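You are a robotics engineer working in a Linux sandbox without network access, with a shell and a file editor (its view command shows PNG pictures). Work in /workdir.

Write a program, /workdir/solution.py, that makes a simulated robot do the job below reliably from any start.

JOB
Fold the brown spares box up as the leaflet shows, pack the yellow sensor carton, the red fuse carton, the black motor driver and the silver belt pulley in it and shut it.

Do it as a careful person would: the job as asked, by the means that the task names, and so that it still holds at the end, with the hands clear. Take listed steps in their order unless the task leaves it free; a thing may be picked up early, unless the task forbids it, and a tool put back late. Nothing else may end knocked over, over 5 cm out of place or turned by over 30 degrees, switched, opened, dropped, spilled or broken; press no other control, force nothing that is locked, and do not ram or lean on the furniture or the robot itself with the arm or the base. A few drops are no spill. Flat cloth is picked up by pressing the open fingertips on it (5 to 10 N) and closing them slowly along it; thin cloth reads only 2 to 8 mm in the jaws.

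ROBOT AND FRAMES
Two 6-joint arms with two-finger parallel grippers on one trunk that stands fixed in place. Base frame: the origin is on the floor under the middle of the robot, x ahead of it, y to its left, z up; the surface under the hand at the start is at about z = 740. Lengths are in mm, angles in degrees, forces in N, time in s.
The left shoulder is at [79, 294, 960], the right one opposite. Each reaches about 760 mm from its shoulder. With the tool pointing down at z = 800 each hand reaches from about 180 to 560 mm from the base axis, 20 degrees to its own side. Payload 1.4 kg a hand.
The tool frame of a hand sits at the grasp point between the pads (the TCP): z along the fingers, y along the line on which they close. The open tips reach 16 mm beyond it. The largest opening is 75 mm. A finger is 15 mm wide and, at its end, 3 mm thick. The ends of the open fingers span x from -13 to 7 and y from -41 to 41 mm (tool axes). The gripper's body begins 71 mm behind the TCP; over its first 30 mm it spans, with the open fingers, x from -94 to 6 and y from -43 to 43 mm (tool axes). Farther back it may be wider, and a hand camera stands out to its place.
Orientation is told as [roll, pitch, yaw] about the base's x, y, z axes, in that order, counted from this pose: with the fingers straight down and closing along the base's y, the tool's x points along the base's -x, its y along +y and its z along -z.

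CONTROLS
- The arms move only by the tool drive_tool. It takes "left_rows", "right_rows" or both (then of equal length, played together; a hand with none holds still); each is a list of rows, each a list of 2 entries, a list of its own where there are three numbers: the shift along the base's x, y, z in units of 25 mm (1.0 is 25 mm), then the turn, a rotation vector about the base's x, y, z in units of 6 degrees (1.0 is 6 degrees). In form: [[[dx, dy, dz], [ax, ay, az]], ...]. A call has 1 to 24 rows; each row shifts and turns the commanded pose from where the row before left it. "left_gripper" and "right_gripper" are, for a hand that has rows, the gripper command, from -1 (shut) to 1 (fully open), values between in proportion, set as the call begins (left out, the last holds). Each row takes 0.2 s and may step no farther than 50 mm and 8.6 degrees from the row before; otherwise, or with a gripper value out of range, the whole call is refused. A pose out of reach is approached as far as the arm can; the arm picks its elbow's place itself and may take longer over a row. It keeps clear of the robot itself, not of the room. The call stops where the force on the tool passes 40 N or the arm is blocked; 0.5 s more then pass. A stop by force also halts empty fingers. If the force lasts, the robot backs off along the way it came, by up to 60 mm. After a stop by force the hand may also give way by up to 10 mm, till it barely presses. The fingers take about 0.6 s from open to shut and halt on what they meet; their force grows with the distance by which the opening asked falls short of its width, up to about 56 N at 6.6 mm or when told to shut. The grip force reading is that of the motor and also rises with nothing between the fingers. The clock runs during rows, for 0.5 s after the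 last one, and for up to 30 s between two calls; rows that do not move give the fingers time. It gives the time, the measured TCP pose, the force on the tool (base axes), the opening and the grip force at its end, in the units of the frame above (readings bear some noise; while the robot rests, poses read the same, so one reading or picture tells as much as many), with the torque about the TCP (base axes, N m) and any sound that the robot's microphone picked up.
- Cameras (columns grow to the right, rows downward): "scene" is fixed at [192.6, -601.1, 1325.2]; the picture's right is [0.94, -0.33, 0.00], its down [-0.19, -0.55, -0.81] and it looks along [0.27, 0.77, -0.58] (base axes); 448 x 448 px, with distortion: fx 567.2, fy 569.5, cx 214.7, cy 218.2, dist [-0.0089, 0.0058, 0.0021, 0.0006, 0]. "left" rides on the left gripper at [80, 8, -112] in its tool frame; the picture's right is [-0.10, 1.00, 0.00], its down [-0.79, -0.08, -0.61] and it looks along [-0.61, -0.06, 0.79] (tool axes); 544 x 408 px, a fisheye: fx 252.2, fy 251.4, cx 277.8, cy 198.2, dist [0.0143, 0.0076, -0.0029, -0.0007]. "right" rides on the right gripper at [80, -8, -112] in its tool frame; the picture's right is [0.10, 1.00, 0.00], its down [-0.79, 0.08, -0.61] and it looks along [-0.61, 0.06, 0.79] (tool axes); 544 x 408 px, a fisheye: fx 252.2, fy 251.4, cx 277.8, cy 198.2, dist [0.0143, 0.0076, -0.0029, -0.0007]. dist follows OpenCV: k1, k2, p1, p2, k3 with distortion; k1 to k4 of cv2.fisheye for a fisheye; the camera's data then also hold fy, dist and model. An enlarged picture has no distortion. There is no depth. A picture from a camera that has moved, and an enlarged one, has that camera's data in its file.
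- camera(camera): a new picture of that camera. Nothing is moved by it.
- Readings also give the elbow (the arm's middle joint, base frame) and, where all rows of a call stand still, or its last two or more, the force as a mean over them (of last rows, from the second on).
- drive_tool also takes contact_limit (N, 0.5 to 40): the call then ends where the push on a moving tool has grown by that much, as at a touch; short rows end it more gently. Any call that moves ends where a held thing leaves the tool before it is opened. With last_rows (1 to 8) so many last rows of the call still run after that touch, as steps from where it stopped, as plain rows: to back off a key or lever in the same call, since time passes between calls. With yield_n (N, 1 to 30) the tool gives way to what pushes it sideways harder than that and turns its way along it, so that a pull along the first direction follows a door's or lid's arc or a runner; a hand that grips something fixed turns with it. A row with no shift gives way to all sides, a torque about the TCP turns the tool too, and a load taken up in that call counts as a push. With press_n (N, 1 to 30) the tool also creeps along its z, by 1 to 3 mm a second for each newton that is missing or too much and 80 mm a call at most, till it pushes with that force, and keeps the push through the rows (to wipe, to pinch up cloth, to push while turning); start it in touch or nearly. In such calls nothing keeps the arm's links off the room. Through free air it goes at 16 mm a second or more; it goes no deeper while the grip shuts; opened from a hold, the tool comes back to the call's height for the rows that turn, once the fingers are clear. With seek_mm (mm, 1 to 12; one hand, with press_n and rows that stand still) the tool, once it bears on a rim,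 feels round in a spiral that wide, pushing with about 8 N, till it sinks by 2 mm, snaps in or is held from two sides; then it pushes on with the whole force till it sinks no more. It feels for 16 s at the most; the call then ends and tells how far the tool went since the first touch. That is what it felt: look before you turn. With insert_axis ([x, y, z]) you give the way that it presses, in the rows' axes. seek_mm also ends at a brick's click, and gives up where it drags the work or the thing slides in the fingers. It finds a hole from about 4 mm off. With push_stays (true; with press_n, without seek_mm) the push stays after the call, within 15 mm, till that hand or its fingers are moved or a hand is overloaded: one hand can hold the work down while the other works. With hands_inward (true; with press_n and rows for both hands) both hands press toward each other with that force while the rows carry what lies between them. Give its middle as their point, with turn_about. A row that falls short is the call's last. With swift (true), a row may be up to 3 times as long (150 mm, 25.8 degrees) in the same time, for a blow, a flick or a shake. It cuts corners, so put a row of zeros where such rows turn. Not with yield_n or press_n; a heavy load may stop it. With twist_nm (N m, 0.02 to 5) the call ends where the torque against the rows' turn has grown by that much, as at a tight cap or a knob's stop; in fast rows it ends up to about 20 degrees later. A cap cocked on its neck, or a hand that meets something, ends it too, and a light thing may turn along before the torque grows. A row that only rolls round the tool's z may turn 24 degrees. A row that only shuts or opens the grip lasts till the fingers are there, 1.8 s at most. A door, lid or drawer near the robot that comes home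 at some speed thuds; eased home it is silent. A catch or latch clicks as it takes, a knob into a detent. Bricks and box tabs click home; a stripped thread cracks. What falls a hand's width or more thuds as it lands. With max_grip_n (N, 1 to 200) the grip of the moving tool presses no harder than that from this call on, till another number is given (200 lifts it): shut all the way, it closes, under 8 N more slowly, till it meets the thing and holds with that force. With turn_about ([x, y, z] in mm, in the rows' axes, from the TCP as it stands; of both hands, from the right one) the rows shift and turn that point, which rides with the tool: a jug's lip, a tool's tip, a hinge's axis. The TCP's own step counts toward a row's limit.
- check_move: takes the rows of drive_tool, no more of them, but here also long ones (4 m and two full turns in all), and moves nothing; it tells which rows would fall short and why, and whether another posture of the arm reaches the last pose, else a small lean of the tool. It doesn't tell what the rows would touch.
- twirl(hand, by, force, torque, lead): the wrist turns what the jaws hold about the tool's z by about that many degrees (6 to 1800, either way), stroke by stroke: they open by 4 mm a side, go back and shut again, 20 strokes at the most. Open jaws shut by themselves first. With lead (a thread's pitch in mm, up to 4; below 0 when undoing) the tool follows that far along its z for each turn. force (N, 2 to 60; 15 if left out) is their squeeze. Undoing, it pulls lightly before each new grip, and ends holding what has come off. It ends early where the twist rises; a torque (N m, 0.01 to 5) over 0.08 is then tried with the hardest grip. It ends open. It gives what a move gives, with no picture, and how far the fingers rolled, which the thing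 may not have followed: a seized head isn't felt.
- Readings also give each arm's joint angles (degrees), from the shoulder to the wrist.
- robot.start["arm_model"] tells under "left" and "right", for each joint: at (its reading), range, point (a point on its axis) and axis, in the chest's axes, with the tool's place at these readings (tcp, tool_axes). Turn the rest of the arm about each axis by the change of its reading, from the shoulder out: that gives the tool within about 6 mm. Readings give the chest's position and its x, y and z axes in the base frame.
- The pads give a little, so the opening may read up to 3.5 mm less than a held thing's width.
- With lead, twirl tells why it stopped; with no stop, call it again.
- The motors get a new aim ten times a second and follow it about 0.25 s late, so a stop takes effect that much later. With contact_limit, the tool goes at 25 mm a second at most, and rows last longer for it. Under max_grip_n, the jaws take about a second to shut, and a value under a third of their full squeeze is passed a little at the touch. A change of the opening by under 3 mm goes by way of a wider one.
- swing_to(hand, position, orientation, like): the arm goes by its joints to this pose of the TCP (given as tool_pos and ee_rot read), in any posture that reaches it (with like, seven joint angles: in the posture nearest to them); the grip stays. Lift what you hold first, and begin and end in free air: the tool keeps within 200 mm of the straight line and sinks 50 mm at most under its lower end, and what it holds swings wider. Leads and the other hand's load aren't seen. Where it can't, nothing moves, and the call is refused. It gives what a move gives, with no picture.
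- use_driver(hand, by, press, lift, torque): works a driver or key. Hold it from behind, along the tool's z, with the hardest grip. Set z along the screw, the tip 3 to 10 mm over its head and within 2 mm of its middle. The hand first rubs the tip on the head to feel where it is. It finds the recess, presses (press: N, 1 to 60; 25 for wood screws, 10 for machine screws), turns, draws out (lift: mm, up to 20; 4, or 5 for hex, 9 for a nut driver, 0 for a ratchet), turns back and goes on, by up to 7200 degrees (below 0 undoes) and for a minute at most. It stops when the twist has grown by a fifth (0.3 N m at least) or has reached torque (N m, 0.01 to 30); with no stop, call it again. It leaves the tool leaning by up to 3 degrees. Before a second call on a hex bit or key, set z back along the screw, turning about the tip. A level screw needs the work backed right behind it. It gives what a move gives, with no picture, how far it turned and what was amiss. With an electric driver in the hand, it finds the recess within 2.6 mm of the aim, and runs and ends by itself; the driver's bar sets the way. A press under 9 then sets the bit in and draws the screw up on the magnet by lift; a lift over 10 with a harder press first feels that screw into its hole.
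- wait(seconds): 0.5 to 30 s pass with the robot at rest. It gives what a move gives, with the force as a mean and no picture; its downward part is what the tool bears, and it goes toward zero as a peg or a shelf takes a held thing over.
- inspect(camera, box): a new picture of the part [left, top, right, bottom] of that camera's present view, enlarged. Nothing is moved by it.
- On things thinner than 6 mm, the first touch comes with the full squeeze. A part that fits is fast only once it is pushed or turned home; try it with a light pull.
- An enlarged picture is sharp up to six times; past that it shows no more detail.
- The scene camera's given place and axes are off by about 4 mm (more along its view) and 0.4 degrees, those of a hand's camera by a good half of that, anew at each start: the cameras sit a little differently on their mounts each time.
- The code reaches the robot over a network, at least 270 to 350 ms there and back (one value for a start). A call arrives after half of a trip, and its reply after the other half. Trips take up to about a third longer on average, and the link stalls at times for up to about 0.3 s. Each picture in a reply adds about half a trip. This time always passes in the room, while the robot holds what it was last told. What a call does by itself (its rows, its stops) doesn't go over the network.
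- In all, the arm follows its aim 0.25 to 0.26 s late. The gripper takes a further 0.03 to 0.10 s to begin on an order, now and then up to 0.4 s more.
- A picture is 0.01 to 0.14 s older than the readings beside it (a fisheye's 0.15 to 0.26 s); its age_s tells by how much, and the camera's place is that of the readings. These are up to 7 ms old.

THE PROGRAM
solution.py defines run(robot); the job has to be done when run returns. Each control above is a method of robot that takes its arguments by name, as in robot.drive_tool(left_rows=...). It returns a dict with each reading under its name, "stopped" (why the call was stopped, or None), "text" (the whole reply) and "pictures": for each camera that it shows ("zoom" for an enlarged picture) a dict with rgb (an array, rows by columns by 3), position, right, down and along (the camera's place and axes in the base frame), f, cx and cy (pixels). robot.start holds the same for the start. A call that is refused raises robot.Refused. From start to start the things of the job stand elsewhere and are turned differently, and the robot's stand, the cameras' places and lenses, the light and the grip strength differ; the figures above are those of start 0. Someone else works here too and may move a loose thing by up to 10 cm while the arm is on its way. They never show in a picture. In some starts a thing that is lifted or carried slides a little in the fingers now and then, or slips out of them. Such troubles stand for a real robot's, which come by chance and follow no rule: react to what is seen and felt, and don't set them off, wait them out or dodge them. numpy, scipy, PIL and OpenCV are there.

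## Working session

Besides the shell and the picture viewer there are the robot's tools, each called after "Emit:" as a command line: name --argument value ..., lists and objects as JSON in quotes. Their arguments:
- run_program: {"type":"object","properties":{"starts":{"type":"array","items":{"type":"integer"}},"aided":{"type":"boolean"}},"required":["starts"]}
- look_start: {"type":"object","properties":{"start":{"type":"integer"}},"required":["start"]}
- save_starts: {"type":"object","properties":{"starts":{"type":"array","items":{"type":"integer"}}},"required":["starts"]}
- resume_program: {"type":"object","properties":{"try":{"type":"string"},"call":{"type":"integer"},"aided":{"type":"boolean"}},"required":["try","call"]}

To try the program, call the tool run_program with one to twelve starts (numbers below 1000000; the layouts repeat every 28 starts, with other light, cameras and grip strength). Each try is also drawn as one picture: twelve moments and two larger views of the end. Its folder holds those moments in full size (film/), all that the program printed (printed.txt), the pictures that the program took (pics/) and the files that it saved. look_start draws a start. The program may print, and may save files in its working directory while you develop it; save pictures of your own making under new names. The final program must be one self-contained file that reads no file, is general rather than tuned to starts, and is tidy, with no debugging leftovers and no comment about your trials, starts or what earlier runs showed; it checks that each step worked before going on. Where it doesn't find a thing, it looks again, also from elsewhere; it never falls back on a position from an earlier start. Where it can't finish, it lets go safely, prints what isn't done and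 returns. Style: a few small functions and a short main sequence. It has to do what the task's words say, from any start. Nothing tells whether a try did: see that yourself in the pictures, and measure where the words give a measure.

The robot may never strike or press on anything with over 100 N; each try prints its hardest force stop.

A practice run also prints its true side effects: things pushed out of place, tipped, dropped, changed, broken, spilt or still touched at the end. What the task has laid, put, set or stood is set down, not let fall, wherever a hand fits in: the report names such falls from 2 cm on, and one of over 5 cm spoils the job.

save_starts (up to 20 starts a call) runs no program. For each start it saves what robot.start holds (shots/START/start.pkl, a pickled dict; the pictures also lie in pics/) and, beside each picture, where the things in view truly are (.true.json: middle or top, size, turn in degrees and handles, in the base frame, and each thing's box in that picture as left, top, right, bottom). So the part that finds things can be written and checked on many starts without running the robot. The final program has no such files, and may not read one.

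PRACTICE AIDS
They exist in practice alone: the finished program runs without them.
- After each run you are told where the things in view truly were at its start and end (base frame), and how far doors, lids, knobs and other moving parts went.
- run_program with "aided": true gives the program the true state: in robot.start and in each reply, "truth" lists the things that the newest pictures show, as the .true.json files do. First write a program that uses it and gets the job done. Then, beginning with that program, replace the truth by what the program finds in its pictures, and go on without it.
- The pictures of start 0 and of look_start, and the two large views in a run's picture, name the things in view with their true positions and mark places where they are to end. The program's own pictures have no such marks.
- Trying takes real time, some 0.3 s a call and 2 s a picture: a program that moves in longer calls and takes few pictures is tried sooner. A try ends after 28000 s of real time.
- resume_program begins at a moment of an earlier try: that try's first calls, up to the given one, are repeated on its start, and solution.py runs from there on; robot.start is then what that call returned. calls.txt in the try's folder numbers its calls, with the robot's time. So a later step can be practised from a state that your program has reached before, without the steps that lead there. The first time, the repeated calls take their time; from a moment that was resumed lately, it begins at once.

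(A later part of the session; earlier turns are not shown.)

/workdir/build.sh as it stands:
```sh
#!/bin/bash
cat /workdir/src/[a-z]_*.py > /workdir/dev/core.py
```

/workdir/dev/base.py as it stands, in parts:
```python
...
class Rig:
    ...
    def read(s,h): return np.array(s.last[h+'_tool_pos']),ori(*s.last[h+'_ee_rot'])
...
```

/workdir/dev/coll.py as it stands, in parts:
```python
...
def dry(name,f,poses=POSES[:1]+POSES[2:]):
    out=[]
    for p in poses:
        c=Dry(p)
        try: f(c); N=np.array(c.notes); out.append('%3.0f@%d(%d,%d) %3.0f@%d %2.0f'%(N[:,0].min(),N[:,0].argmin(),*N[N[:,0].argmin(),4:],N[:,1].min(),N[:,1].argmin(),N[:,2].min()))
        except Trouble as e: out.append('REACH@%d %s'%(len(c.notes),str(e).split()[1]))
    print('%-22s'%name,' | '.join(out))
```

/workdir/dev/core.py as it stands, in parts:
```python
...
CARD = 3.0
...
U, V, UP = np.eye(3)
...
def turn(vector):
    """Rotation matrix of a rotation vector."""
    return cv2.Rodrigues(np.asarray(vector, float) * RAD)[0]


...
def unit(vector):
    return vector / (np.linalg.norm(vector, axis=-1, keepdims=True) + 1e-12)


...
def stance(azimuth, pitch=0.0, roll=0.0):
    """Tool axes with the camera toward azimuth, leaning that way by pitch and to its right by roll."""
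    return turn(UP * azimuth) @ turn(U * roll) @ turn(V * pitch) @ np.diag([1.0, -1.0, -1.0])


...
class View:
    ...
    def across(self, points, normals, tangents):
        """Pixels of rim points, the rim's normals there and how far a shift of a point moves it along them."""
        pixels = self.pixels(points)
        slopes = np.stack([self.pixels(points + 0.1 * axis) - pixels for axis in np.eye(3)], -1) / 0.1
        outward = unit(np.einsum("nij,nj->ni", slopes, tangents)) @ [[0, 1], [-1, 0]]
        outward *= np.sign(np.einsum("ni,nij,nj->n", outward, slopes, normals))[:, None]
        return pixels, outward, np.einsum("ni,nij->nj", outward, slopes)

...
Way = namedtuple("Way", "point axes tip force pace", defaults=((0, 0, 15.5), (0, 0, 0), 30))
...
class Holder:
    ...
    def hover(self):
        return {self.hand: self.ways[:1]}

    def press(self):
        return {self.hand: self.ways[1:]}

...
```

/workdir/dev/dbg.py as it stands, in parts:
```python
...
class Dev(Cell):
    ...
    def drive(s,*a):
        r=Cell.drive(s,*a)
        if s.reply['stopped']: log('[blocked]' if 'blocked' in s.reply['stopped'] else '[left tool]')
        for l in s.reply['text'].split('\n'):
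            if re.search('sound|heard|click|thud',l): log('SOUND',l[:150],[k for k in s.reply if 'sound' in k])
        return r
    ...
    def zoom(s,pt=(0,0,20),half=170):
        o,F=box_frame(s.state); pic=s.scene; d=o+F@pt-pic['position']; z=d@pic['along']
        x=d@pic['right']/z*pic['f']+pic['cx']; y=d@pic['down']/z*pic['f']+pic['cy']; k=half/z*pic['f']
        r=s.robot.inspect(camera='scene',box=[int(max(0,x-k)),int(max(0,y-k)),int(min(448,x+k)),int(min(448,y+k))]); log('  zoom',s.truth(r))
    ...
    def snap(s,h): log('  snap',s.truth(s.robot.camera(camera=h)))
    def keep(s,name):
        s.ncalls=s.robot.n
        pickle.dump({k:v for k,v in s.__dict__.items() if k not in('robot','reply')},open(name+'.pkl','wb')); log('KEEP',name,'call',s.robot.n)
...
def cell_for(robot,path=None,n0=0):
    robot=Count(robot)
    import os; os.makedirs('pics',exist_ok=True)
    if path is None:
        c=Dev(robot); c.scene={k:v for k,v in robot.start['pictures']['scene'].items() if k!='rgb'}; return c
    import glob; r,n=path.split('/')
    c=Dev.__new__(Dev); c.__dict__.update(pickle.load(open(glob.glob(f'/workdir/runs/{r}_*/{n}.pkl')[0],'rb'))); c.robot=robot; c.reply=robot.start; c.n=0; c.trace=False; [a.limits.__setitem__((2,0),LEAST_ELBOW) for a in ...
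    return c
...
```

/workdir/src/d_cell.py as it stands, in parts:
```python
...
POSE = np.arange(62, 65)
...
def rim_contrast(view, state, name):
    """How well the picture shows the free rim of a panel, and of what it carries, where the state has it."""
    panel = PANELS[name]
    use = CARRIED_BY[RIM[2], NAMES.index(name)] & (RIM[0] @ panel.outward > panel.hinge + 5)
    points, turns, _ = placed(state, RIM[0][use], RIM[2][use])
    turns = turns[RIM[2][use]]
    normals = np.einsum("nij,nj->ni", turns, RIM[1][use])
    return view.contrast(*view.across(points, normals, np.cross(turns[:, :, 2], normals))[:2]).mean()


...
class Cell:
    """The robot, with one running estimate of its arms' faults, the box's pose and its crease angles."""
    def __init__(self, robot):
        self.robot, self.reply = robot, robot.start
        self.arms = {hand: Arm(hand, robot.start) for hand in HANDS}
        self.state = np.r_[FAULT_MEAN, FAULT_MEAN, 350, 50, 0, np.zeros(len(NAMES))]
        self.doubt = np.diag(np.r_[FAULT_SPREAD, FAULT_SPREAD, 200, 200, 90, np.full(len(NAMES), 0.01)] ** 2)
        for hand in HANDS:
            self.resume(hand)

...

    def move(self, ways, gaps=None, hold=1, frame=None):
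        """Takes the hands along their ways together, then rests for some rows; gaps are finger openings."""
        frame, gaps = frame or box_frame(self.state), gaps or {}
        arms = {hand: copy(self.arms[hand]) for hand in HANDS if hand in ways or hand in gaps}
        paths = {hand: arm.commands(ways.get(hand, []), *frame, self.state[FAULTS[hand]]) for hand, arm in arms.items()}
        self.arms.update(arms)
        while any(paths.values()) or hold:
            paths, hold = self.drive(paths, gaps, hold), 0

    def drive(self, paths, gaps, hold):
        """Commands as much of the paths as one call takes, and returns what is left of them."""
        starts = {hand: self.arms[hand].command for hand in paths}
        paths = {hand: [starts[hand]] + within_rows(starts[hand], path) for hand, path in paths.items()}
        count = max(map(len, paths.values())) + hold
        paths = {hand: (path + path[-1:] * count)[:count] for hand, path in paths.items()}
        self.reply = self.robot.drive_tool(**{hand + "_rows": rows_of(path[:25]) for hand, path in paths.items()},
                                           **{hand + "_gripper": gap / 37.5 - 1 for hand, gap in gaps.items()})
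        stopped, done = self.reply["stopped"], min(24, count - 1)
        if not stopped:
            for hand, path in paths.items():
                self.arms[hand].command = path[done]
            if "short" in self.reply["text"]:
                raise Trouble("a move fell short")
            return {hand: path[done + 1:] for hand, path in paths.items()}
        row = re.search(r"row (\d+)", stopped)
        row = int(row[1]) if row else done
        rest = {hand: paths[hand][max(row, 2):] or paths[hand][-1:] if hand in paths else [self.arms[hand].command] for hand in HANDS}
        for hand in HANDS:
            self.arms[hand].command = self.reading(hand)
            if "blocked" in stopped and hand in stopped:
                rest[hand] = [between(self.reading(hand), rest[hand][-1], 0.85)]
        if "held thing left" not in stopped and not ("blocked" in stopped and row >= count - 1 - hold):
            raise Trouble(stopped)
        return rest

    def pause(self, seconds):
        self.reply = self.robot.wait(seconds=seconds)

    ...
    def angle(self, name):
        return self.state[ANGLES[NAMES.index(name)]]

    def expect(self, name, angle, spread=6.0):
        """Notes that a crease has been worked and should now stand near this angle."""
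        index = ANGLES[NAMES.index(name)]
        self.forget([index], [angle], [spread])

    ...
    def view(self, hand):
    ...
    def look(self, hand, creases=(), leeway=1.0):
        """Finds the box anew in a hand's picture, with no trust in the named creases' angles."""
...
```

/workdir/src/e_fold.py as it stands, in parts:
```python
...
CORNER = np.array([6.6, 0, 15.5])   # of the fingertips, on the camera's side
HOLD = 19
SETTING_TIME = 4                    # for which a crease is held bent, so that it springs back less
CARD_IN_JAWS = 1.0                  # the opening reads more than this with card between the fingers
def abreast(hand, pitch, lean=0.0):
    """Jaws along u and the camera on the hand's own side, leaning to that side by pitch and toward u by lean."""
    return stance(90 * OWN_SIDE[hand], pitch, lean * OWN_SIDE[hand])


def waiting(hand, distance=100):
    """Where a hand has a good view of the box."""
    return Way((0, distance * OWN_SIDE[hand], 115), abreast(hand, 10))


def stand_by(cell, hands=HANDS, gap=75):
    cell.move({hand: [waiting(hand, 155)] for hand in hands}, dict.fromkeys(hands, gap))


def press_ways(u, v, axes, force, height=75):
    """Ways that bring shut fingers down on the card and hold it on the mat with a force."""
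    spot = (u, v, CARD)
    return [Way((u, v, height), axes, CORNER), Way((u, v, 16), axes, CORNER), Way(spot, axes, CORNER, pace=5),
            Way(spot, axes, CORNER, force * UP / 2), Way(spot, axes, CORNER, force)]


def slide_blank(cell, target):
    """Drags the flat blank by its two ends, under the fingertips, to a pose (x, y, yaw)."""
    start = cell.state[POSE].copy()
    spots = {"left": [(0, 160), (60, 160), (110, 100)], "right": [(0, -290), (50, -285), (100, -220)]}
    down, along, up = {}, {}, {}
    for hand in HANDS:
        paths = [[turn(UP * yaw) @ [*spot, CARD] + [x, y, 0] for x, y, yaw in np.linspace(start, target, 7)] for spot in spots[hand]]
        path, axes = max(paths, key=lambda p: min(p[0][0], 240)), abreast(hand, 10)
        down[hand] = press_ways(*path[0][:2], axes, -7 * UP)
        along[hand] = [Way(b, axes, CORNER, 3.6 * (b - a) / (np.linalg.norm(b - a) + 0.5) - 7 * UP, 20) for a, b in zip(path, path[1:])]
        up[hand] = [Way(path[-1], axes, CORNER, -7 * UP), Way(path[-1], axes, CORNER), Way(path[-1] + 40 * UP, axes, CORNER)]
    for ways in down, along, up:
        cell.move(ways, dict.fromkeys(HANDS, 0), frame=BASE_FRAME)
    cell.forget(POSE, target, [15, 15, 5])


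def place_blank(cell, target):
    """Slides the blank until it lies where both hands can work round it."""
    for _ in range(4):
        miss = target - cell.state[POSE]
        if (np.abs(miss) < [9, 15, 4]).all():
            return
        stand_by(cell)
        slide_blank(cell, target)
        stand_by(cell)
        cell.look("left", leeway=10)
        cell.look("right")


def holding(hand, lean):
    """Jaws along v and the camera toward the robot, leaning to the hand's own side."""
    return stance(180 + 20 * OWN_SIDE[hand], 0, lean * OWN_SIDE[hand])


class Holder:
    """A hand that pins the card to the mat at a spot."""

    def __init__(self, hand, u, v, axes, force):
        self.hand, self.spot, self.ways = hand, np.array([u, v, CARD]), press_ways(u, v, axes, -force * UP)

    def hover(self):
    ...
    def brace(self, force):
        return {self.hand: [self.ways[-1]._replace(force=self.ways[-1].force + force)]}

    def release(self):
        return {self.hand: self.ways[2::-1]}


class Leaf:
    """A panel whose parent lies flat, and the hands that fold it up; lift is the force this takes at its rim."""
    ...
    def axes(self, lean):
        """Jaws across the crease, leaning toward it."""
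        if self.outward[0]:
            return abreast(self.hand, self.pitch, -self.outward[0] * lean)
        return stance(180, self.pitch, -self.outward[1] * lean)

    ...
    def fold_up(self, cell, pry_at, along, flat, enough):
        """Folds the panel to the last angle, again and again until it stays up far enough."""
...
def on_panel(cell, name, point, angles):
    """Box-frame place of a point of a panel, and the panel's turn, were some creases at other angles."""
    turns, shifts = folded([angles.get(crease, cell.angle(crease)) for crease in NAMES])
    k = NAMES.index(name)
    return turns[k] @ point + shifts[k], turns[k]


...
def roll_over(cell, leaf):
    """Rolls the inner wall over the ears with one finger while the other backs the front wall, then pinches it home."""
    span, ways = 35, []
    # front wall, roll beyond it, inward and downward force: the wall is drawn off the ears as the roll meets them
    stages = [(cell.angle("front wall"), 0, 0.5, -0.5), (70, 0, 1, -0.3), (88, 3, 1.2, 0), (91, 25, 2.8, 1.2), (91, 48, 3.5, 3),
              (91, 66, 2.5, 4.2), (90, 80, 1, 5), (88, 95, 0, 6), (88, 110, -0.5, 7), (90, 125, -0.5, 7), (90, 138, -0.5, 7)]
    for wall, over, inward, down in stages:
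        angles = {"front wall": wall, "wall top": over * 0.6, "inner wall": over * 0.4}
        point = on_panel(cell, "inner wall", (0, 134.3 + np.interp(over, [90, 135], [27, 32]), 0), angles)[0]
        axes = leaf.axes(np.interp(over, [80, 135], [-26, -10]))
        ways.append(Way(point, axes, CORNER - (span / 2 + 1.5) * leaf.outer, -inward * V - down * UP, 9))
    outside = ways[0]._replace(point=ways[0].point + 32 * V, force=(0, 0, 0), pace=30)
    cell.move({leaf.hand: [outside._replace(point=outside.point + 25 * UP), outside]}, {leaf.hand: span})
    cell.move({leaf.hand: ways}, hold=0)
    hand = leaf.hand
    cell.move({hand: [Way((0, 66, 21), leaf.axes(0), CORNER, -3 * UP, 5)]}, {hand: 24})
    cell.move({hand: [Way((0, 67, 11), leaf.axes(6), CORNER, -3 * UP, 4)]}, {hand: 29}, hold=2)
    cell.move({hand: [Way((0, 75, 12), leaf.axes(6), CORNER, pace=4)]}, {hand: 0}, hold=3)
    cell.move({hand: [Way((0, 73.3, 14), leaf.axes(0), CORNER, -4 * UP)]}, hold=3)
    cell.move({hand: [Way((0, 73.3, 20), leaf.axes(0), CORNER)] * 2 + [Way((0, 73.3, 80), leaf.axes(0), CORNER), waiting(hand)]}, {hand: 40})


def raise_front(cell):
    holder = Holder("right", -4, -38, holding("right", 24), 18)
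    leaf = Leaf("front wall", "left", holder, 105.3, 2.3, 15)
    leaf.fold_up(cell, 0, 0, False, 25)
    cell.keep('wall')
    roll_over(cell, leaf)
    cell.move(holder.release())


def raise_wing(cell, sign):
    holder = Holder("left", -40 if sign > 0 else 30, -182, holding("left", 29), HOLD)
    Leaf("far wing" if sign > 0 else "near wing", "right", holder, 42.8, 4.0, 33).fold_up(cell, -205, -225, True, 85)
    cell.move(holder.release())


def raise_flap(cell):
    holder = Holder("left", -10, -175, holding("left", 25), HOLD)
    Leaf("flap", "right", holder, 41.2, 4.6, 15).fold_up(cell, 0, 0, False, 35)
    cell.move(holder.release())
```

View /workdir/tmp/a.png

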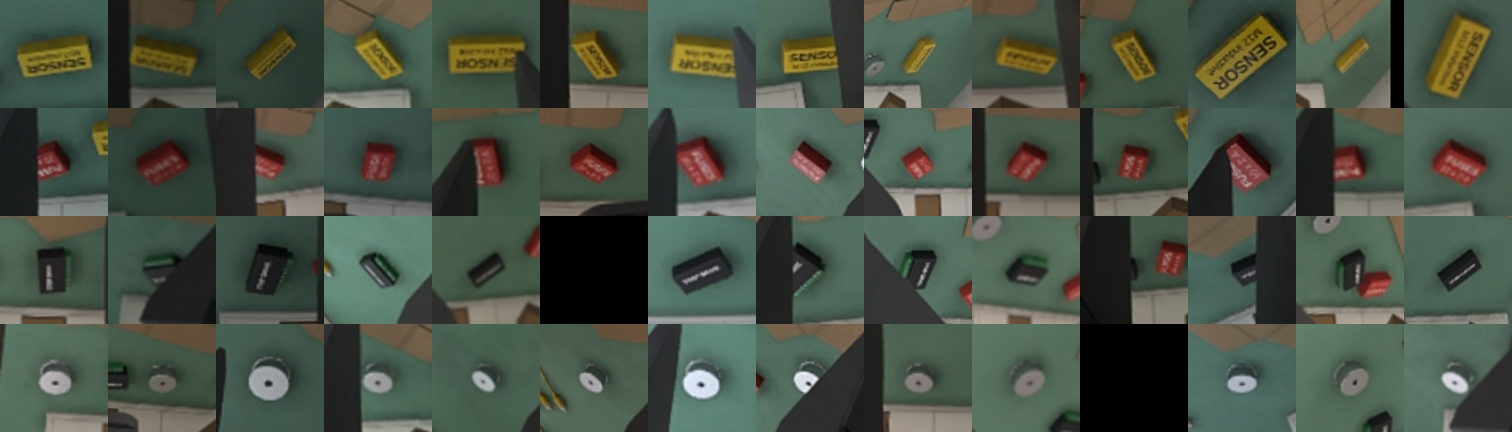

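```bash
cd /workdir; python3 - <<'E'
p='src/d_cell.py'; s=open(p).read()
s=s.replace('''    return view.contrast(*view.across(points, normals, np.cross(turns[:, :, 2], normals))[:2]).mean()
''','''    facing = np.abs((unit(view.place - points) * turns[:, :, 2]).sum(1))
    contrast = view.contrast(*view.across(points, normals, np.cross(turns[:, :, 2], normals))[:2])
    return (contrast * np.clip(facing / 0.25, 0.5, 1)).mean()
''')
s=s.replace('''        self.robot, self.reply = robot, robot.start
''','''        self.robot, self.reply, self.clicks = robot, robot.start, 0
''')
s=s.replace('''        stopped, done = self.reply["stopped"], min(24, count - 1)
''','''        stopped, done = self.reply["stopped"], min(24, count - 1)
        self.clicks += self.reply["text"].count("click")
''')
open(p,'w').write(s)

p='src/e_fold.py'; s=open(p).read()
s=s.replace('''def press_ways(u, v, axes, force, height=75):
    """Ways that bring shut fingers down on the card and hold it on the mat with a force."""
    spot = (u, v, CARD)
    return [Way((u, v, height), axes, CORNER), Way((u, v, 16), axes, CORNER), Way(spot, axes, CORNER, pace=5),
            Way(spot, axes, CORNER, force * UP / 2), Way(spot, axes, CORNER, force)]
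''','''def press_ways(spot, axes, force):
    """Ways that bring shut fingers down on a spot of the card and press it with a force."""
    return [Way((*spot[:2], max(75, spot[2] + 35)), axes, CORNER), Way(spot + 13 * UP, axes, CORNER),
            Way(spot, axes, CORNER, pace=5), Way(spot, axes, CORNER, -force * UP / 2), Way(spot, axes, CORNER, -force * UP)]
''')
s=s.replace("press_ways(*path[0][:2], axes, -7 * UP)","press_ways(path[0], axes, 7)")
s=s.replace('''    def __init__(self, hand, u, v, axes, force):
        self.hand, self.spot, self.ways = hand, np.array([u, v, CARD]), press_ways(u, v, axes, -force * UP)
''','''    def __init__(self, hand, u, v, axes, force, height=CARD):
        self.hand, self.spot = hand, np.array([u, v, height])
        self.ways = press_ways(self.spot, axes, force)
''')
s=s.replace('''def slide_blank(cell, target):
    """Drags the flat blank by its two ends, under the fingertips, to a pose (x, y, yaw)."""
    start = cell.state[POSE].copy()
    spots = {"left": [(0, 160), (60, 160), (110, 100)], "right": [(0, -290), (50, -285), (100, -220)]}
''','''BLANK_SPOTS = {"left": [(0, 160), (60, 160), (110, 100)], "right": [(0, -290), (50, -285), (100, -220)]}
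TRAY_SPOTS = {"left": [(0, 15)], "right": [(0, -190)]}


def slide(cell, target, spots):
    """Drags the card by two spots, under the fingertips, to a pose (x, y, yaw)."""
    start = cell.state[POSE].copy()
''')
s=s.replace("Way(path[-1] + 40 * UP, axes, CORNER)]","Way(path[-1] + 72 * UP, axes, CORNER)]")
s=s.replace('''def place_blank(cell, target):
    """Slides the blank until it lies where both hands can work round it."""''','''def place_card(cell, target, spots):
    """Slides the card until it lies where both hands can work round it."""''')
s=s.replace("slide_blank(cell, target)","slide(cell, target, spots)")
a=s.index("    hand = leaf.hand\n    cell.move({hand: [Way((0, 66, 21)"); b=s.index("def raise_wing")
s=s[:a]+'''    hand = leaf.hand
    # the jaws close lightly while they sink, so that friction draws the tabs down into their slots
    for v, height, lean, down, gap in (66, 21, 0, 3, 24), (68, 15, 4, 5, 20), (72, 11, 4, 9, 13), (73, 8, 2, 13, 9.5), (73, 4, 2, 20, 9.5):
        cell.move({hand: [Way((0, v, height), leaf.axes(lean), CORNER, -down * UP, 4)]}, {hand: gap}, hold=2)
    cell.move({hand: [Way((0, 73, 14), leaf.axes(0), CORNER)] * 2 + [Way((0, 73, 80), leaf.axes(0), CORNER), waiting(hand)]}, {hand: 40})


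def press_roll(cell, hand):
    """Presses on the rolled wall's top, which seats the tabs."""
    ways = press_ways(np.array([0, 75, WALL]), stance(180), 24)
    cell.move({hand: ways[:1]}, {hand: 0})
    cell.move({hand: ways[1:]}, hold=3)
    cell.move({hand: [*ways[2::-1], waiting(hand)]})


def raise_front(cell):
    holder = Holder("right", -4, -38, holding("right", 24), 18)
    leaf = Leaf("front wall", "left", holder, 105.3, 2.3, 15)
    leaf.fold_up(cell, 0, 0, False, 25)
    roll_over(cell, leaf)
    cell.move(holder.release())


'''+s[b:]
s=s.replace('''Leaf("flap", "right", holder, 41.2, 4.6, 15).fold_up(cell, 0, 0, False, 35)''','''Leaf("flap", "right", holder, 41.2, 4.6, 15).fold_up(cell, 0, 0, True, 85)''')
s=s.replace("HOLD = 19\n","WALL = 54                           # height of the folded box\nHOLD = 19\n")
open(p,'w').write(s)
open('src/g_lid.py','w').write('''

# ---------------------------------------------------------------------------- the lid

def lid_angles(total):
    """The back wall stands up first, then the lid's own crease bends."""
    back = min(total - min(total / 10, 5), 90)
    return {"back wall": back, "lid": total - back}


def lift_lid(cell):
    """Takes the lid by its flap and lifts it far enough for a finger to get behind it."""
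    start, ways = cell.angle("back wall") + cell.angle("lid"), []
    for total in np.linspace(start, 48, 7):
        flap = np.interp(total, [start, 48], [min(cell.angle("flap"), 90), min(cell.angle("flap"), 75)])
        point = on_panel(cell, "flap", (0, -288, CARD / 2), {**lid_angles(total), "flap": flap})[0]
        ways.append(Way(point, stance(180, 15, total + flap - 90), force=min(total / 8, 1) * UP, pace=14))
    above = [way._replace(point=way.point - 50 * way.axes[:, 2], force=(0, 0, 0)) for way in (ways[0], ways[-2])]
    cell.move({"right": [above[0]._replace(point=above[0].point + 20 * UP, pace=30), above[0], ways[0]]}, {"right": 44})
    cell.move({}, {"right": 0}, hold=4)
    cell.move({"right": ways})
    cell.pause(SETTING_TIME)
    cell.move({"right": ways[-2:-4:-1]})
    cell.move({"right": [ways[-3]] * 2 + [ways[-3]._replace(point=ways[-3].point + 50 * UP)]}, {"right": 60})


def lid_way(cell, total, lean=33):
    """Way on which shut fingers, leaning outward, push the lid from behind to a total angle of back wall and lid."""
    corner = on_panel(cell, "lid", (0, -270, 0), lid_angles(total))[0]
    radial, normal = turn(-U * total) @ -V, turn(-U * total) @ UP
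    along = turn(-U * max(total, 101 - lean)) @ -V
    force = 1.3 * normal + np.interp(total, [30, 80, 120], [-1, 0, 0.8]) * radial
    return Way(corner - 27 * along, stance(180, 15, -lean), CORNER - 3 * V, force, 20)
''')
E
./build.sh; python3 -c "
import sys; sys.path.insert(0,'dev'); from core import *
print(stance(180,15,30).round(2), holding('left',30).round(2), holding('right',30).round(2))"; sed -n 1,60p tmp/t6.py; sed -n 1,80p dev/coll.py
```

```text
[[-0.97  0.    0.26]
 [-0.13  0.87 -0.48]
 [-0.22 -0.5  -0.84]] [[-0.94 -0.3   0.17]
 [-0.34  0.81 -0.47]
 [ 0.   -0.5  -0.87]] [[-0.94  0.3   0.17]
 [ 0.34  0.81  0.47]
 [ 0.    0.5  -0.87]]
import sys; sys.path.insert(0,'dev')
from coll import *
P=[(380,70,0),(368,85,7),(400,55,-6),(415,62,0)]
for s in (1,-1): dry('wing%d'%s,lambda c:raise_wing(c,s),P)
dry('flap',raise_flap,P)
dry('wall',raise_front,P)
for s in (1,-1): dry('side%d'%s,lambda c:raise_side(c,s),P)
import pickle,numpy as np
from core import *
_st=pickle.load(open('/workdir/shots/9/start.pkl','rb')); ARMS={h:Arm(h,_st) for h in HANDS}
def links(h,p,R):
    a=ARMS[h]; q=a.inverse(p,R)
    if q is None: return None
    p,R,Jm,pt=a.forward(q); ax=Jm[3:].T
    def fr(o,x,y): x=unit(x-y*(x@y)); return o,np.stack([x,y,np.cross(x,y)],1)
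    c=p+R@[-44,0,-166.6]; z=R[:,2]; out=unit(np.cross(ax[3],-z)); 
    return [(p,R*[1,1 if h=='left' else -1,1]),fr(c,np.cross(ax[3],unit(pt[3]-c-ax[3]*((pt[3]-c)@ax[3]))),ax[3]),fr(pt[3],pt[3]-pt[2],ax[3]),fr(pt[2],pt[2]-pt[1],ax[3])]
def centres(F,L,S): return np.array([F[l][0]+F[l][1]@s[:3] for l,s in zip(L,S)])
try: L_,S_=pickle.load(open('/workdir/dev/spheres.pkl','rb'))
except Exception: pass
def clearance(a,b):
    A,B=centres(links('left',*a),L_,S_),centres(links('right',*b),L_,S_)
    d=np.linalg.norm(A[:,None]-B,axis=-1)-S_[:,3][:,None]-S_[:,3]; k=np.unravel_index(d.argmin(),d.shape)
    return d.min(),k
G=np.array([(6,43,-71,0),(6,-43,-71,0),(-94,43,-71,0),(-94,-43,-71,0),(6,43,-101,0),(6,-43,-101,0),(-94,43,-101,0),(-94,-43,-101,0),(-44,0,-130,30),(-44,0,-160,30),(85,8,-120,18),(0,0,10,7),(-20,0,-30,15)],float)
def plate(a):
    A=a[0]+G[:,:3]@a[1].T
    return (np.hypot(np.maximum(A[:,0]-155,0),np.maximum(A[:,2]-880,0))+np.minimum(A[:,0]-155,0)*(A[:,2]<880)-G[:,3]).min()
class Dry(Cell):
    """runs the actions without a robot and notes the least clearances"""
    def __init__(s,pose):
        class R: start=_st
        Cell.__init__(s,R); s.state[POSE]=pose; s.notes=[]; s.gaps=dict.fromkeys(HANDS,75)
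        for h,y in (('left',200),('right',-140)):
            a=s.arms[h]; a.command=np.array([330,y,880.]),abreast(h,10); a.joints=a.inverse(*a.command); a.goal=*a.command,np.zeros(3)
    def look(s,h,creases=(),leeway=0):
        for n in creases: s.expect(n,(-38 if len(creases)>1 else 25 if s.angle(n)<0 and ('near' in n) else 72) if n.endswith(" ear") else 45 if "wall" in n else 90)
        class V: agreeing=100
        return V
    def gap(s,h): return s.gaps[h]
    def pause(s,*a): pass
    dwell=0
    def zoom(s,*a): pass
    def keep(s,*a): pass
    def snap(s,*a): pass
    def tip(s,h,tip=(0,0,15.5)):
        p,R,_=s.arms[h].goal; o,F=box_frame(s.state); return (p+R@tip-o)@F
    def miss(s,h,w): return np.zeros(3)
    def move(s,ways,gaps=None,hold=1,frame=None):
        frame=frame or box_frame(s.state); P={}; sl=99
        for h in HANDS:
            a=s.arms[h]; p,R=a.command; P[h]=[(p,R)]
            P[h]+=within_rows(a.command,a.commands(ways.get(h,[]),*frame,s.state[FAULTS[h]])); a.command=P[h][-1]
            if len(P[h])>1: sl=min([sl]+[a.slack(a.inverse(*x)) for x in P[h][1::3]])
        n=max(map(len,P.values())); c=[]
        for i in list(range(1,n,2))+[n-1]:
            x=[P[h][min(i,len(P[h])-1)] for h in HANDS]; k=clearance(*x); c.append((k[0],min(map(plate,x)),*k[1]))
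        g=[s.arms[h].goal[:2] for h in HANDS]; c=np.array(c)
        k=clearance(*g); k=(k[0],*k[1]) if k[0]<c[:,0].min() else c[c[:,0].argmin(),[0,2,3]]; s.notes.append((k[0],c[:,1].min(),sl,n,k[1],k[2]))
POSES=[(350,70,0),(325,70,0),(395,50,0),(340,50,-10),(340,90,10),(330,130,30)]
def dry(name,f,poses=POSES[:1]+POSES[2:]):
    out=[]
    for p in poses:
        c=Dry(p)
        try: f(c); N=np.array(c.notes); out.append('%3.0f@%d(%d,%d) %3.0f@%d %2.0f'%(N[:,0].min(),N[:,0].argmin(),*N[N[:,0].argmin(),4:],N[:,1].min(),N[:,1].argmin(),N[:,2].min()))
        except Trouble as e: out.append('REACH@%d %s'%(len(c.notes),str(e).split()[1]))
    print('%-22s'%name,' | '.join(out))
```

```bash
cd /workdir; sed -i 's/CORNER - 3 \* V, force, 20/CORNER + 2.3 * V, force, 20/' src/g_lid.py; cat >> src/g_lid.py <<'E'


def lid_ways(cell, first, last):
    return [lid_way(cell, total) for total in np.linspace(first, last, int(last - first) // 8 + 2)]
E
./build.sh; cat > tmp/t9.py <<'E'
import sys; sys.path.insert(0,'dev')
from coll import *
P=[(320,60,0),(340,60,0),(340,90,5),(360,50,-5),(410,60,0)]
def f(c):
    c.expect('flap',100)
    h=Holder('left',0,74,holding('left',35),12,WALL)
    c.move(h.hover()); c.move(h.press()); lift_lid(c)
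    c.move({'right':lid_ways(c,15,90)}); c.move({'right':lid_ways(c,90,145)}); c.move(h.release()); c.move({'left':[waiting('left',200)]}); c.move({'right':lid_ways(c,145,182)})
dry('lid',f,P)
def g(c):
    slide(c,np.array([335,60,0]),TRAY_SPOTS)
dry('slide',g,[(410,60,0),(380,70,0)])
dry('flap',raise_flap,[(410,60,0),(380,70,0)])
E
python3 tmp/t9.py
```

```text
lid                     51@9(0,0)  22@2 13 |  51@9(0,0)  42@2 13 |  51@9(0,0)  36@1 11 |  50@9(0,0)  40@2 10 |  50@9(0,0) 109@2 10
slide                   10@2(21,19) 107@1 40 |   9@2(21,19) 106@1 41
flap                    36@8(5,5)  92@8 39 |  36@4(21,9)  63@8 40
```

```bash
cd /workdir; sed -i 's/TRAY_SPOTS = .*/TRAY_SPOTS = {"left": [(0, 35)], "right": [(0, -215)]}/' src/e_fold.py; ./build.sh; sed -i "s/c.n=0; c.trace=False;/c.n=0; c.trace=False; c.clicks=0;/" dev/dbg.py; cat > solution.py <<'E'
import sys; sys.path.insert(0,'/workdir/dev')
from dbg import *
def run(robot):
    c=cell_for(robot,'068/wall')
    c.snap('left'); c.look('left',['front wall'],leeway=8)
    holder = Holder("right", -4, -38, holding("right", 24), 18)
    leaf = Leaf("front wall", "left", None, 105.3, 2.3, 15)
    roll_over(c,leaf); c.move(holder.release()); stand_by(c,['right'])
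    for n in ('front wall','wall top','inner wall'): c.expect(n,90,1)
    for n in ('far front ear','near front ear','far side','near side'): c.expect(n,90,1)
    c.look('left',leeway=4); press_roll(c,'left'); c.snap('left'); c.keep('front')
    raise_wing(c,1); raise_wing(c,-1); c.keep('wings'); raise_flap(c); stand_by(c); c.look('right'); c.zoom((0,-100,20),220); c.keep('flap')
    place_card(c,np.array([345,60,0]),TRAY_SPOTS); c.keep('slid')
    h=Holder('left',0,75,holding('left',35),12,WALL)
    c.move(h.hover(),{'left':0}); c.move(h.press()); c.move(h.brace(-2*V)); lift_lid(c)
    c.move({'right':[Way((0,-260,190),abreast('right',10))]}); c.look('right',['back wall'],leeway=5); c.zoom((0,-100,60),220); c.keep('lifted')
    a=c.angle('back wall')+c.angle('lid'); w=lid_way(c,a); o=w._replace(point=w.point-55*V,force=(0,0,0),pace=30)
    c.move({'right':[o._replace(point=o.point+90*UP),o]},{'right':0})
    for a,b in ((a,60),(60,90),(90,115),(115,130),(130,145)): c.move({'right':lid_ways(c,a,b)})
    c.zoom((0,0,60),200)
    c.move(h.release()); c.move({'left':[waiting('left',200)]})
    for a,b in ((145,158),(158,168),(168,182)): c.move({'right':lid_ways(c,a,b)}); c.snap('left')
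    w=lid_way(c,182); c.move({'right':[w._replace(force=-10*UP)]}); c.pause(5); c.snap('left')
    c.move({'right':[w._replace(force=(0,0,0)),w._replace(point=w.point+100*UP,force=(0,0,0),pace=10)]}); c.snap('left'); c.zoom((0,0,40),160)
E
```

```text
(no output)
```

Emit:
resume_program --try "068_start10" --call 141 --aided true

```text
start 10: the program crashed; ended at 384 s after 11 calls; force stops 1, the hardest at 40 N; side effects: spares box is still touched; spares box inner is still touched; picture: runs/071_start10/film.png
truly, at the start (base frame, mm): brown spares box middle [367.0, 24.0, 741.0], turned 157.0 degrees; yellow sensor carton middle [565.0, 170.0, 750.0], turned 21.0 degrees; brown spares box inside top [367.0, 22.0, 743.0], turned 157.0 degrees; red fuse carton middle [617.0, 71.0, 750.0], turned 158.0 degrees; black motor driver middle [631.0, -19.0, 749.0], turned -92.0 degrees; silver belt pulley middle [624.0, -140.0, 750.0], turned -59.0 degrees; yellow plug middle [303.0, -431.0, 746.0], turned -90.0 degrees; yellow plug middle [303.0, -471.0, 746.0], turned -90.0 degrees; yellow plug middle [303.0, -391.0, 746.0], turned -90.0 degrees; yellow plug middle [303.0, -511.0, 746.0], turned -90.0 degrees; brown spares box right front ear middle [307.0, 161.0, 741.0], turned to -0.0 degrees (shut 90.0, open 0.0); brown spares box right side middle [267.0, 67.0, 741.0], turned to -0.0 degrees (shut 90.0, open 0.0); yellow lead middle [460.0, -432.0, 743.0]; yellow lead middle [460.0, -472.0, 743.0]; brown spares box front wall middle [408.0, 118.0, 741.0], turned to -0.0 degrees (shut 90.0, open 0.0); brown spares box wall top middle [419.0, 144.0, 741.0], turned to -0.0 degrees (shut 90.0, open 0.0)
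truly, at the end (base frame, mm): brown spares box middle [419.0, 61.0, 741.0], turned -179.0 degrees; yellow sensor carton middle [582.0, 172.0, 750.0], turned 14.0 degrees; brown spares box inside top [419.0, 59.0, 743.0], turned -179.0 degrees; red fuse carton middle [617.0, 71.0, 750.0], turned 158.0 degrees; black motor driver middle [631.0, -19.0, 749.0], turned -92.0 degrees; silver belt pulley middle [624.0, -140.0, 750.0], turned -59.0 degrees; brown spares box front wall middle [418.0, 138.0, 767.0], turned to 89.1 degrees (shut 90.0, open 0.0); brown spares box inner wall middle [418.0, 128.0, 770.0], turned to 98.3 degrees (shut 90.0, open 0.0); brown spares box wall top middle [418.0, 135.0, 794.0], turned to 73.3 degrees (shut 90.0, open 0.0); brown spares box right front ear middle [363.0, 134.0, 767.0], turned to 89.6 degrees (shut 90.0, open 0.0); brown spares box right back ear middle [365.0, -15.0, 767.0], turned to 84.9 degrees (shut 90.0, open 0.0); brown spares box back wall middle [421.0, -41.0, 742.0], turned to 0.2 degrees (shut 90.0, open 0.0); brown spares box left front ear middle [472.0, 135.0, 766.0], turned to 89.6 degrees (shut 90.0, open 0.0); brown spares box left back ear middle [476.0, -17.0, 766.0], turned to 77.1 degrees (shut 90.0, open 0.0); brown spares box right side middle [335.0, 60.0, 767.0], turned to 90.3 degrees (shut 90.0, open 0.0); brown spares box left side middle [502.0, 63.0, 767.0], turned to 91.6 degrees (shut 90.0, open 0.0)
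truly, parts that move: brown spares box right front ear turns from 90 (shut) to 0 (open) degrees: -0 at the start, -0 to 92.4 on the way, 89.6 at the end; brown spares box right side turns from 90 (shut) to 0 (open) degrees: -0 at the start, -0 to 90.4 on the way, 90.3 at the end; brown spares box front wall turns from 90 (shut) to 0 (open) degrees: -0 at the start, -0 to 90.6 on the way, 89.1 at the end; brown spares box wall top turns from 90 (shut) to 0 (open) degrees: -0 at the start, -0 to 98.7 on the way, 73.3 at the end; brown spares box back wall turns from 90 (shut) to 0 (open) degrees: 0.1 at the start, 0.1 to 0.2 on the way, 0.2 at the end; brown spares box right back ear turns from 90 (shut) to 0 (open) degrees: 84.9 at the start, 84.9 to 84.9 on the way, 84.9 at the end; brown spares box left back ear turns from 90 (shut) to 0 (open) degrees: 77.9 at the start, 77.1 to 77.9 on the way, 77.1 at the end; brown spares box inner wall turns from 90 (shut) to 0 (open) degrees: 1.3 at the start, 1.3 to 103.1 on the way, 98.3 at the end
Traceback (most recent call last):
  File "solution.py", line 8, in run
    roll_over(c,leaf); c.move(holder.release()); stand_by(c,['right'])
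    ~~~~~~~~~^^^^^^^^
  File "/workdir/dev/core.py", line 943, in roll_over
    cell.move({hand: [Way((0, 73, 14), leaf.axes(0), CORNER)] * 2 + [Way((0, 73, 80), leaf.axes(0), CORNER), waiting(hand)]}, {hand: 40})
    ~~~~~~~~~^^^^^^^^^^^^^^^^^^^^^^^^^^^^^^^^^^^^^^^^^^^^^^^^^^^^^^^^^^^^^^^^^^^^^^^^^^^^^^^^^^^^^^^^^^^^^^^^^^^^^^^^^^^^^^^^^^^^^^^^^^^^
  File "/workdir/dev/dbg.py", line 32, in move
    try: Cell.move(s,ways,gaps,hold,frame)
         ~~~~~~~~~^^^^^^^^^^^^^^^^^^^^^^^^
  File "/workdir/dev/core.py", line 499, in move
    paths, hold = self.drive(paths, gaps, hold), 0
                  ~~~~~~~~~~^^^^^^^^^^^^^^^^^^^
  File "/workdir/dev/dbg.py", line 39, in drive
    r=Cell.drive(s,*a)
  File "/workdir/dev/core.py", line 525, in drive
    raise Trouble(stopped)
core.Trouble: stopped in row 2 (left hand): the force on the tool passed its limit at 40 N (the readings are from after the stop); the commanded pose is now the measured one
```

```bash
cd /workdir; ./lg
```

```text
/workdir/runs/071_start10
 snap (419,62,741,1,0) FBE=78 WT=10 FW=40| L1 l 160 (412,60,2)|t367 l(0,173,56)e(-1,2,0) g35|t374 l(0,47,30)e(-6,-6,-2) g35 b0.9 WT=99 IW=33 FW=90 NFE=91 NS=90|t376 l(0,66,21)e(-6,-1,-1) g23 b0.8 IW=56|t378 l(0,68,15)e(-6,-4,6) g21 b1.3 IW=59|t380 l(0,72,11)e(-6,-7,9) g18 b1.3 WT=87 IW=74 FFE=93|t382 l(0,73,8)e(-6,-6,13) g12 b1.3 WT=70 IW=102|t383 l(0,73,4)e(-9,-5,11) g12 b1.1|TROUBLE stopped in row 2 (left hand): the force on the tool passed its limit at 40 N (the readings are from after the stop); the commanded pose is now the measured one []|
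```

```bash
cd /workdir; python3 - <<'E'
p='src/d_cell.py'; s=open(p).read()
s=s.replace("def move(self, ways, gaps=None, hold=1, frame=None):","def move(self, ways, gaps=None, hold=1, frame=None, **options):")
s=s.replace("paths, hold = self.drive(paths, gaps, hold), 0","paths, hold = self.drive(paths, gaps, hold, options), 0")
s=s.replace("def drive(self, paths, gaps, hold):","def drive(self, paths, gaps, hold, options):")
s=s.replace('''for hand, gap in gaps.items()})
        stopped''','''for hand, gap in gaps.items()}, **options)
        stopped''')
open(p,'w').write(s)
p='dev/dbg.py'; s=open(p).read()
s=s.replace("def move(s,ways,gaps=None,hold=1,frame=None):","def move(s,ways,gaps=None,hold=1,frame=None,**kw):").replace("try: Cell.move(s,ways,gaps,hold,frame)","try: Cell.move(s,ways,gaps,hold,frame,**kw)")
open(p,'w').write(s)
p='dev/coll.py'; s=open(p).read()
s=s.replace("def move(s,ways,gaps=None,hold=1,frame=None):","def move(s,ways,gaps=None,hold=1,frame=None,**kw):")
open(p,'w').write(s)
p='src/e_fold.py'; s=open(p).read()
a=s.index("    hand = leaf.hand\n    # the jaws close lightly"); b=s.index("def press_roll")
s=s[:a]+'''    pinch_roll(cell, leaf)


def pinch_roll(cell, leaf):
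    """Closes the jaws lightly on the rolled wall while they sink, so that friction draws the tabs into their slots."""
    hand, axes, clicks = leaf.hand, leaf.axes(11), cell.clicks
    cell.move({hand: [Way((0, 66, 21), leaf.axes(0), CORNER, -3 * UP, 5)]}, {hand: 25})
    for squeeze in (9, 12, 8, 15):
        cell.move({hand: [Way((0, 68, 16), axes, CORNER, -3 * UP, 4)]}, {hand: 30}, hold=2)
        ways = [Way((0, v, height), axes, CORNER, -down * UP, 2) for v, height, down in ((71, 14, 6), (75, 11, 11), (76, 6, 16))]
        cell.move({hand: ways}, {hand: 0}, hold=3, max_grip_n=squeeze)
        cell.move({hand: [ways[-1]._replace(force=(0, 0, 0))]}, hold=0)
        if cell.clicks >= clicks + 2:
            break
    cell.move({hand: [Way((0, 73, 14), leaf.axes(5), CORNER)] * 2 + [Way((0, 73, 80), leaf.axes(0), CORNER), waiting(hand)]},
              {hand: 44}, max_grip_n=200)


'''+s[b:]
s=s.replace("stance(180), 24)","stance(180), 21)")
open(p,'w').write(s)
E
./build.sh; cp solution.py tmp/lid1.py; python3 - <<'E'
s=open('solution.py').read()
s=s.replace("roll_over(c,leaf);","roll_over(c,leaf); assert c.clicks>1;")
open('solution.py','w').write(s)
E
```

```text
(no output)
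```

Emit:
resume_program --try "068_start10" --call 141 --aided true

```text
start 10: the program crashed; ended at 409 s after 19 calls; force stops 0; side effects: spares box is still touched; spares box left back ear is still touched; picture: runs/072_start10/film.png
truly, at the start (base frame, mm): brown spares box middle [367.0, 24.0, 741.0], turned 157.0 degrees; yellow sensor carton middle [565.0, 170.0, 750.0], turned 21.0 degrees; brown spares box inside top [367.0, 22.0, 743.0], turned 157.0 degrees; red fuse carton middle [617.0, 71.0, 750.0], turned 158.0 degrees; black motor driver middle [631.0, -19.0, 749.0], turned -92.0 degrees; silver belt pulley middle [624.0, -140.0, 750.0], turned -59.0 degrees; yellow plug middle [303.0, -431.0, 746.0], turned -90.0 degrees; yellow plug middle [303.0, -471.0, 746.0], turned -90.0 degrees; yellow plug middle [303.0, -391.0, 746.0], turned -90.0 degrees; yellow plug middle [303.0, -511.0, 746.0], turned -90.0 degrees; brown spares box right front ear middle [307.0, 161.0, 741.0], turned to -0.0 degrees (shut 90.0, open 0.0); brown spares box right side middle [267.0, 67.0, 741.0], turned to -0.0 degrees (shut 90.0, open 0.0); yellow lead middle [460.0, -432.0, 743.0]; yellow lead middle [460.0, -472.0, 743.0]; brown spares box front wall middle [408.0, 118.0, 741.0], turned to -0.0 degrees (shut 90.0, open 0.0); brown spares box wall top middle [419.0, 144.0, 741.0], turned to -0.0 degrees (shut 90.0, open 0.0)
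truly, at the end (base frame, mm): brown spares box middle [419.0, 61.0, 741.0], turned -179.0 degrees; yellow sensor carton middle [582.0, 172.0, 750.0], turned 14.0 degrees; brown spares box inside top [419.0, 59.0, 743.0], turned -179.0 degrees; red fuse carton middle [617.0, 71.0, 750.0], turned 158.0 degrees; black motor driver middle [631.0, -19.0, 749.0], turned -92.0 degrees; silver belt pulley middle [624.0, -140.0, 750.0], turned -59.0 degrees; brown spares box right back ear middle [365.0, -16.0, 767.0], turned to 84.9 degrees (shut 90.0, open 0.0); brown spares box back wall middle [421.0, -41.0, 742.0], turned to 0.3 degrees (shut 90.0, open 0.0); brown spares box left back ear middle [476.0, -18.0, 766.0], turned to 76.1 degrees (shut 90.0, open 0.0); brown spares box inner wall middle [418.0, 145.0, 801.0], turned to 39.7 degrees (shut 90.0, open 0.0); brown spares box wall top middle [418.0, 168.0, 785.0], turned to 56.7 degrees (shut 90.0, open 0.0); brown spares box right side middle [336.0, 59.0, 767.0], turned to 90.3 degrees (shut 90.0, open 0.0); brown spares box left side middle [503.0, 62.0, 767.0], turned to 91.7 degrees (shut 90.0, open 0.0); brown spares box front wall middle [418.0, 153.0, 762.0], turned to 52.1 degrees (shut 90.0, open 0.0); brown spares box right front ear middle [364.0, 134.0, 767.0], turned to 87.6 degrees (shut 90.0, open 0.0); brown spares box left front ear middle [472.0, 136.0, 766.0], turned to 88.5 degrees (shut 90.0, open 0.0)
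truly, parts that move: brown spares box right front ear turns from 90 (shut) to 0 (open) degrees: -0 at the start, -0 to 92 on the way, 87.6 at the end; brown spares box right side turns from 90 (shut) to 0 (open) degrees: -0 at the start, -0 to 90.4 on the way, 90.3 at the end; brown spares box front wall turns from 90 (shut) to 0 (open) degrees: -0 at the start, -0 to 90.5 on the way, 52.1 at the end; brown spares box wall top turns from 90 (shut) to 0 (open) degrees: -0 at the start, -0 to 98.7 on the way, 56.7 at the end; brown spares box back wall turns from 90 (shut) to 0 (open) degrees: 0.1 at the start, 0.1 to 0.4 on the way, 0.3 at the end; brown spares box right back ear turns from 90 (shut) to 0 (open) degrees: 84.9 at the start, 84.9 to 84.9 on the way, 84.9 at the end; brown spares box left back ear turns from 90 (shut) to 0 (open) degrees: 77.9 at the start, 76.1 to 77.9 on the way, 76.1 at the end; brown spares box inner wall turns from 90 (shut) to 0 (open) degrees: 1.3 at the start, 1.3 to 72.9 on the way, 39.7 at the end
Traceback (most recent call last):
  File "solution.py", line 8, in run
    roll_over(c,leaf); assert c.clicks>1; c.move(holder.release()); stand_by(c,['right'])
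                              ^^^^^^^^^^
AssertionError
```

```bash
cd /workdir; ./lg
```

```text
/workdir/runs/072_start10
 snap (419,62,741,1,0) FBE=78 WT=10 FW=40| L1 l 159 (412,60,2)|t367 l(0,173,56)e(-2,2,-1) g35|t374 l(0,47,30)e(-7,-4,-2) g35 b0.9 WT=99 IW=36 FW=90 NFE=91 NS=90|t376 l(0,66,21)e(-7,-2,0) g25 b0.9 IW=52|t378 l(0,68,16)e(-5,-1,0) g29 b0.9 IW=59|t381 l(0,76,6)e(-3,-10,5) g30 b1.0|t383 l(0,76,6)e(-3,-8,5) g30|t385 l(0,68,16)e(-3,-3,-1) g30 b0.8|t388 l(0,76,6)e(-2,-10,5) g29 b1.0 IW=62 WT=96|t390 l(0,76,6)e(-2,-9,6) g29|t392 l(0,68,16)e(-2,-4,2) g30 b1.2 IW=71 WT=85|t395 l(0,76,6)e(-1,-9,6) g27 b1.1 WT=89|t397 l(0,76,6)e(-1,-7,6) g27|t399 l(0,68,16)e(-1,-3,-1) g30 b0.8 IW=68|t402 l(0,76,6)e(1,-9,7) g26 b1.1 IW=72|t404 l(0,76,6)e(-1,-7,7) g26|t408 l(0,100,115)e(-2,1,-2) g44 IW=40 WT=57 FW=52 NFE=88|
```

```bash
cd /workdir; python3 - <<'E'
p='src/e_fold.py'; s=open(p).read()
a=s.index("def pinch_roll"); b=s.index("def press_roll")
s=s[:a]+'''def pinch_roll(cell, leaf):
    """Squeezes the roll shut, then rubs the inner wall down with a light grip until its tabs click into their slots."""
    hand, clicks = leaf.hand, cell.clicks

    def astride(v, height, lean, down=0):
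        return Way((0, v, height), leaf.axes(lean), CORNER, -down * UP, 3)

    cell.move({hand: [astride(66, 21, 0, 3)._replace(pace=5)]}, {hand: 25})
    for squeeze in (11, 16, 8, 13):
        cell.move({hand: [astride(67, 12, 6, 3), astride(67, 12, 6)]}, {hand: 30}, hold=2, max_grip_n=200)
        cell.move({hand: [astride(75, 16, 4)]}, {hand: 0}, hold=3)
        cell.move({hand: [astride(73, 16, 0, 3)]}, {hand: 0}, hold=2, max_grip_n=squeeze)
        cell.move({hand: [astride(75, 12, 8, 12), astride(78, 7, 18, 17)]}, hold=3)
        cell.move({hand: [astride(73, 10, 4)]}, hold=0)
        if cell.clicks >= clicks + 2:
            break
    cell.move({hand: [astride(73, 10, 4)] * 2 + [astride(73, 80, 0)._replace(pace=30), waiting(hand)]}, {hand: 44}, max_grip_n=200)


'''+s[b:]
open(p,'w').write(s)
E
./build.sh
```

```text
(no output)
```

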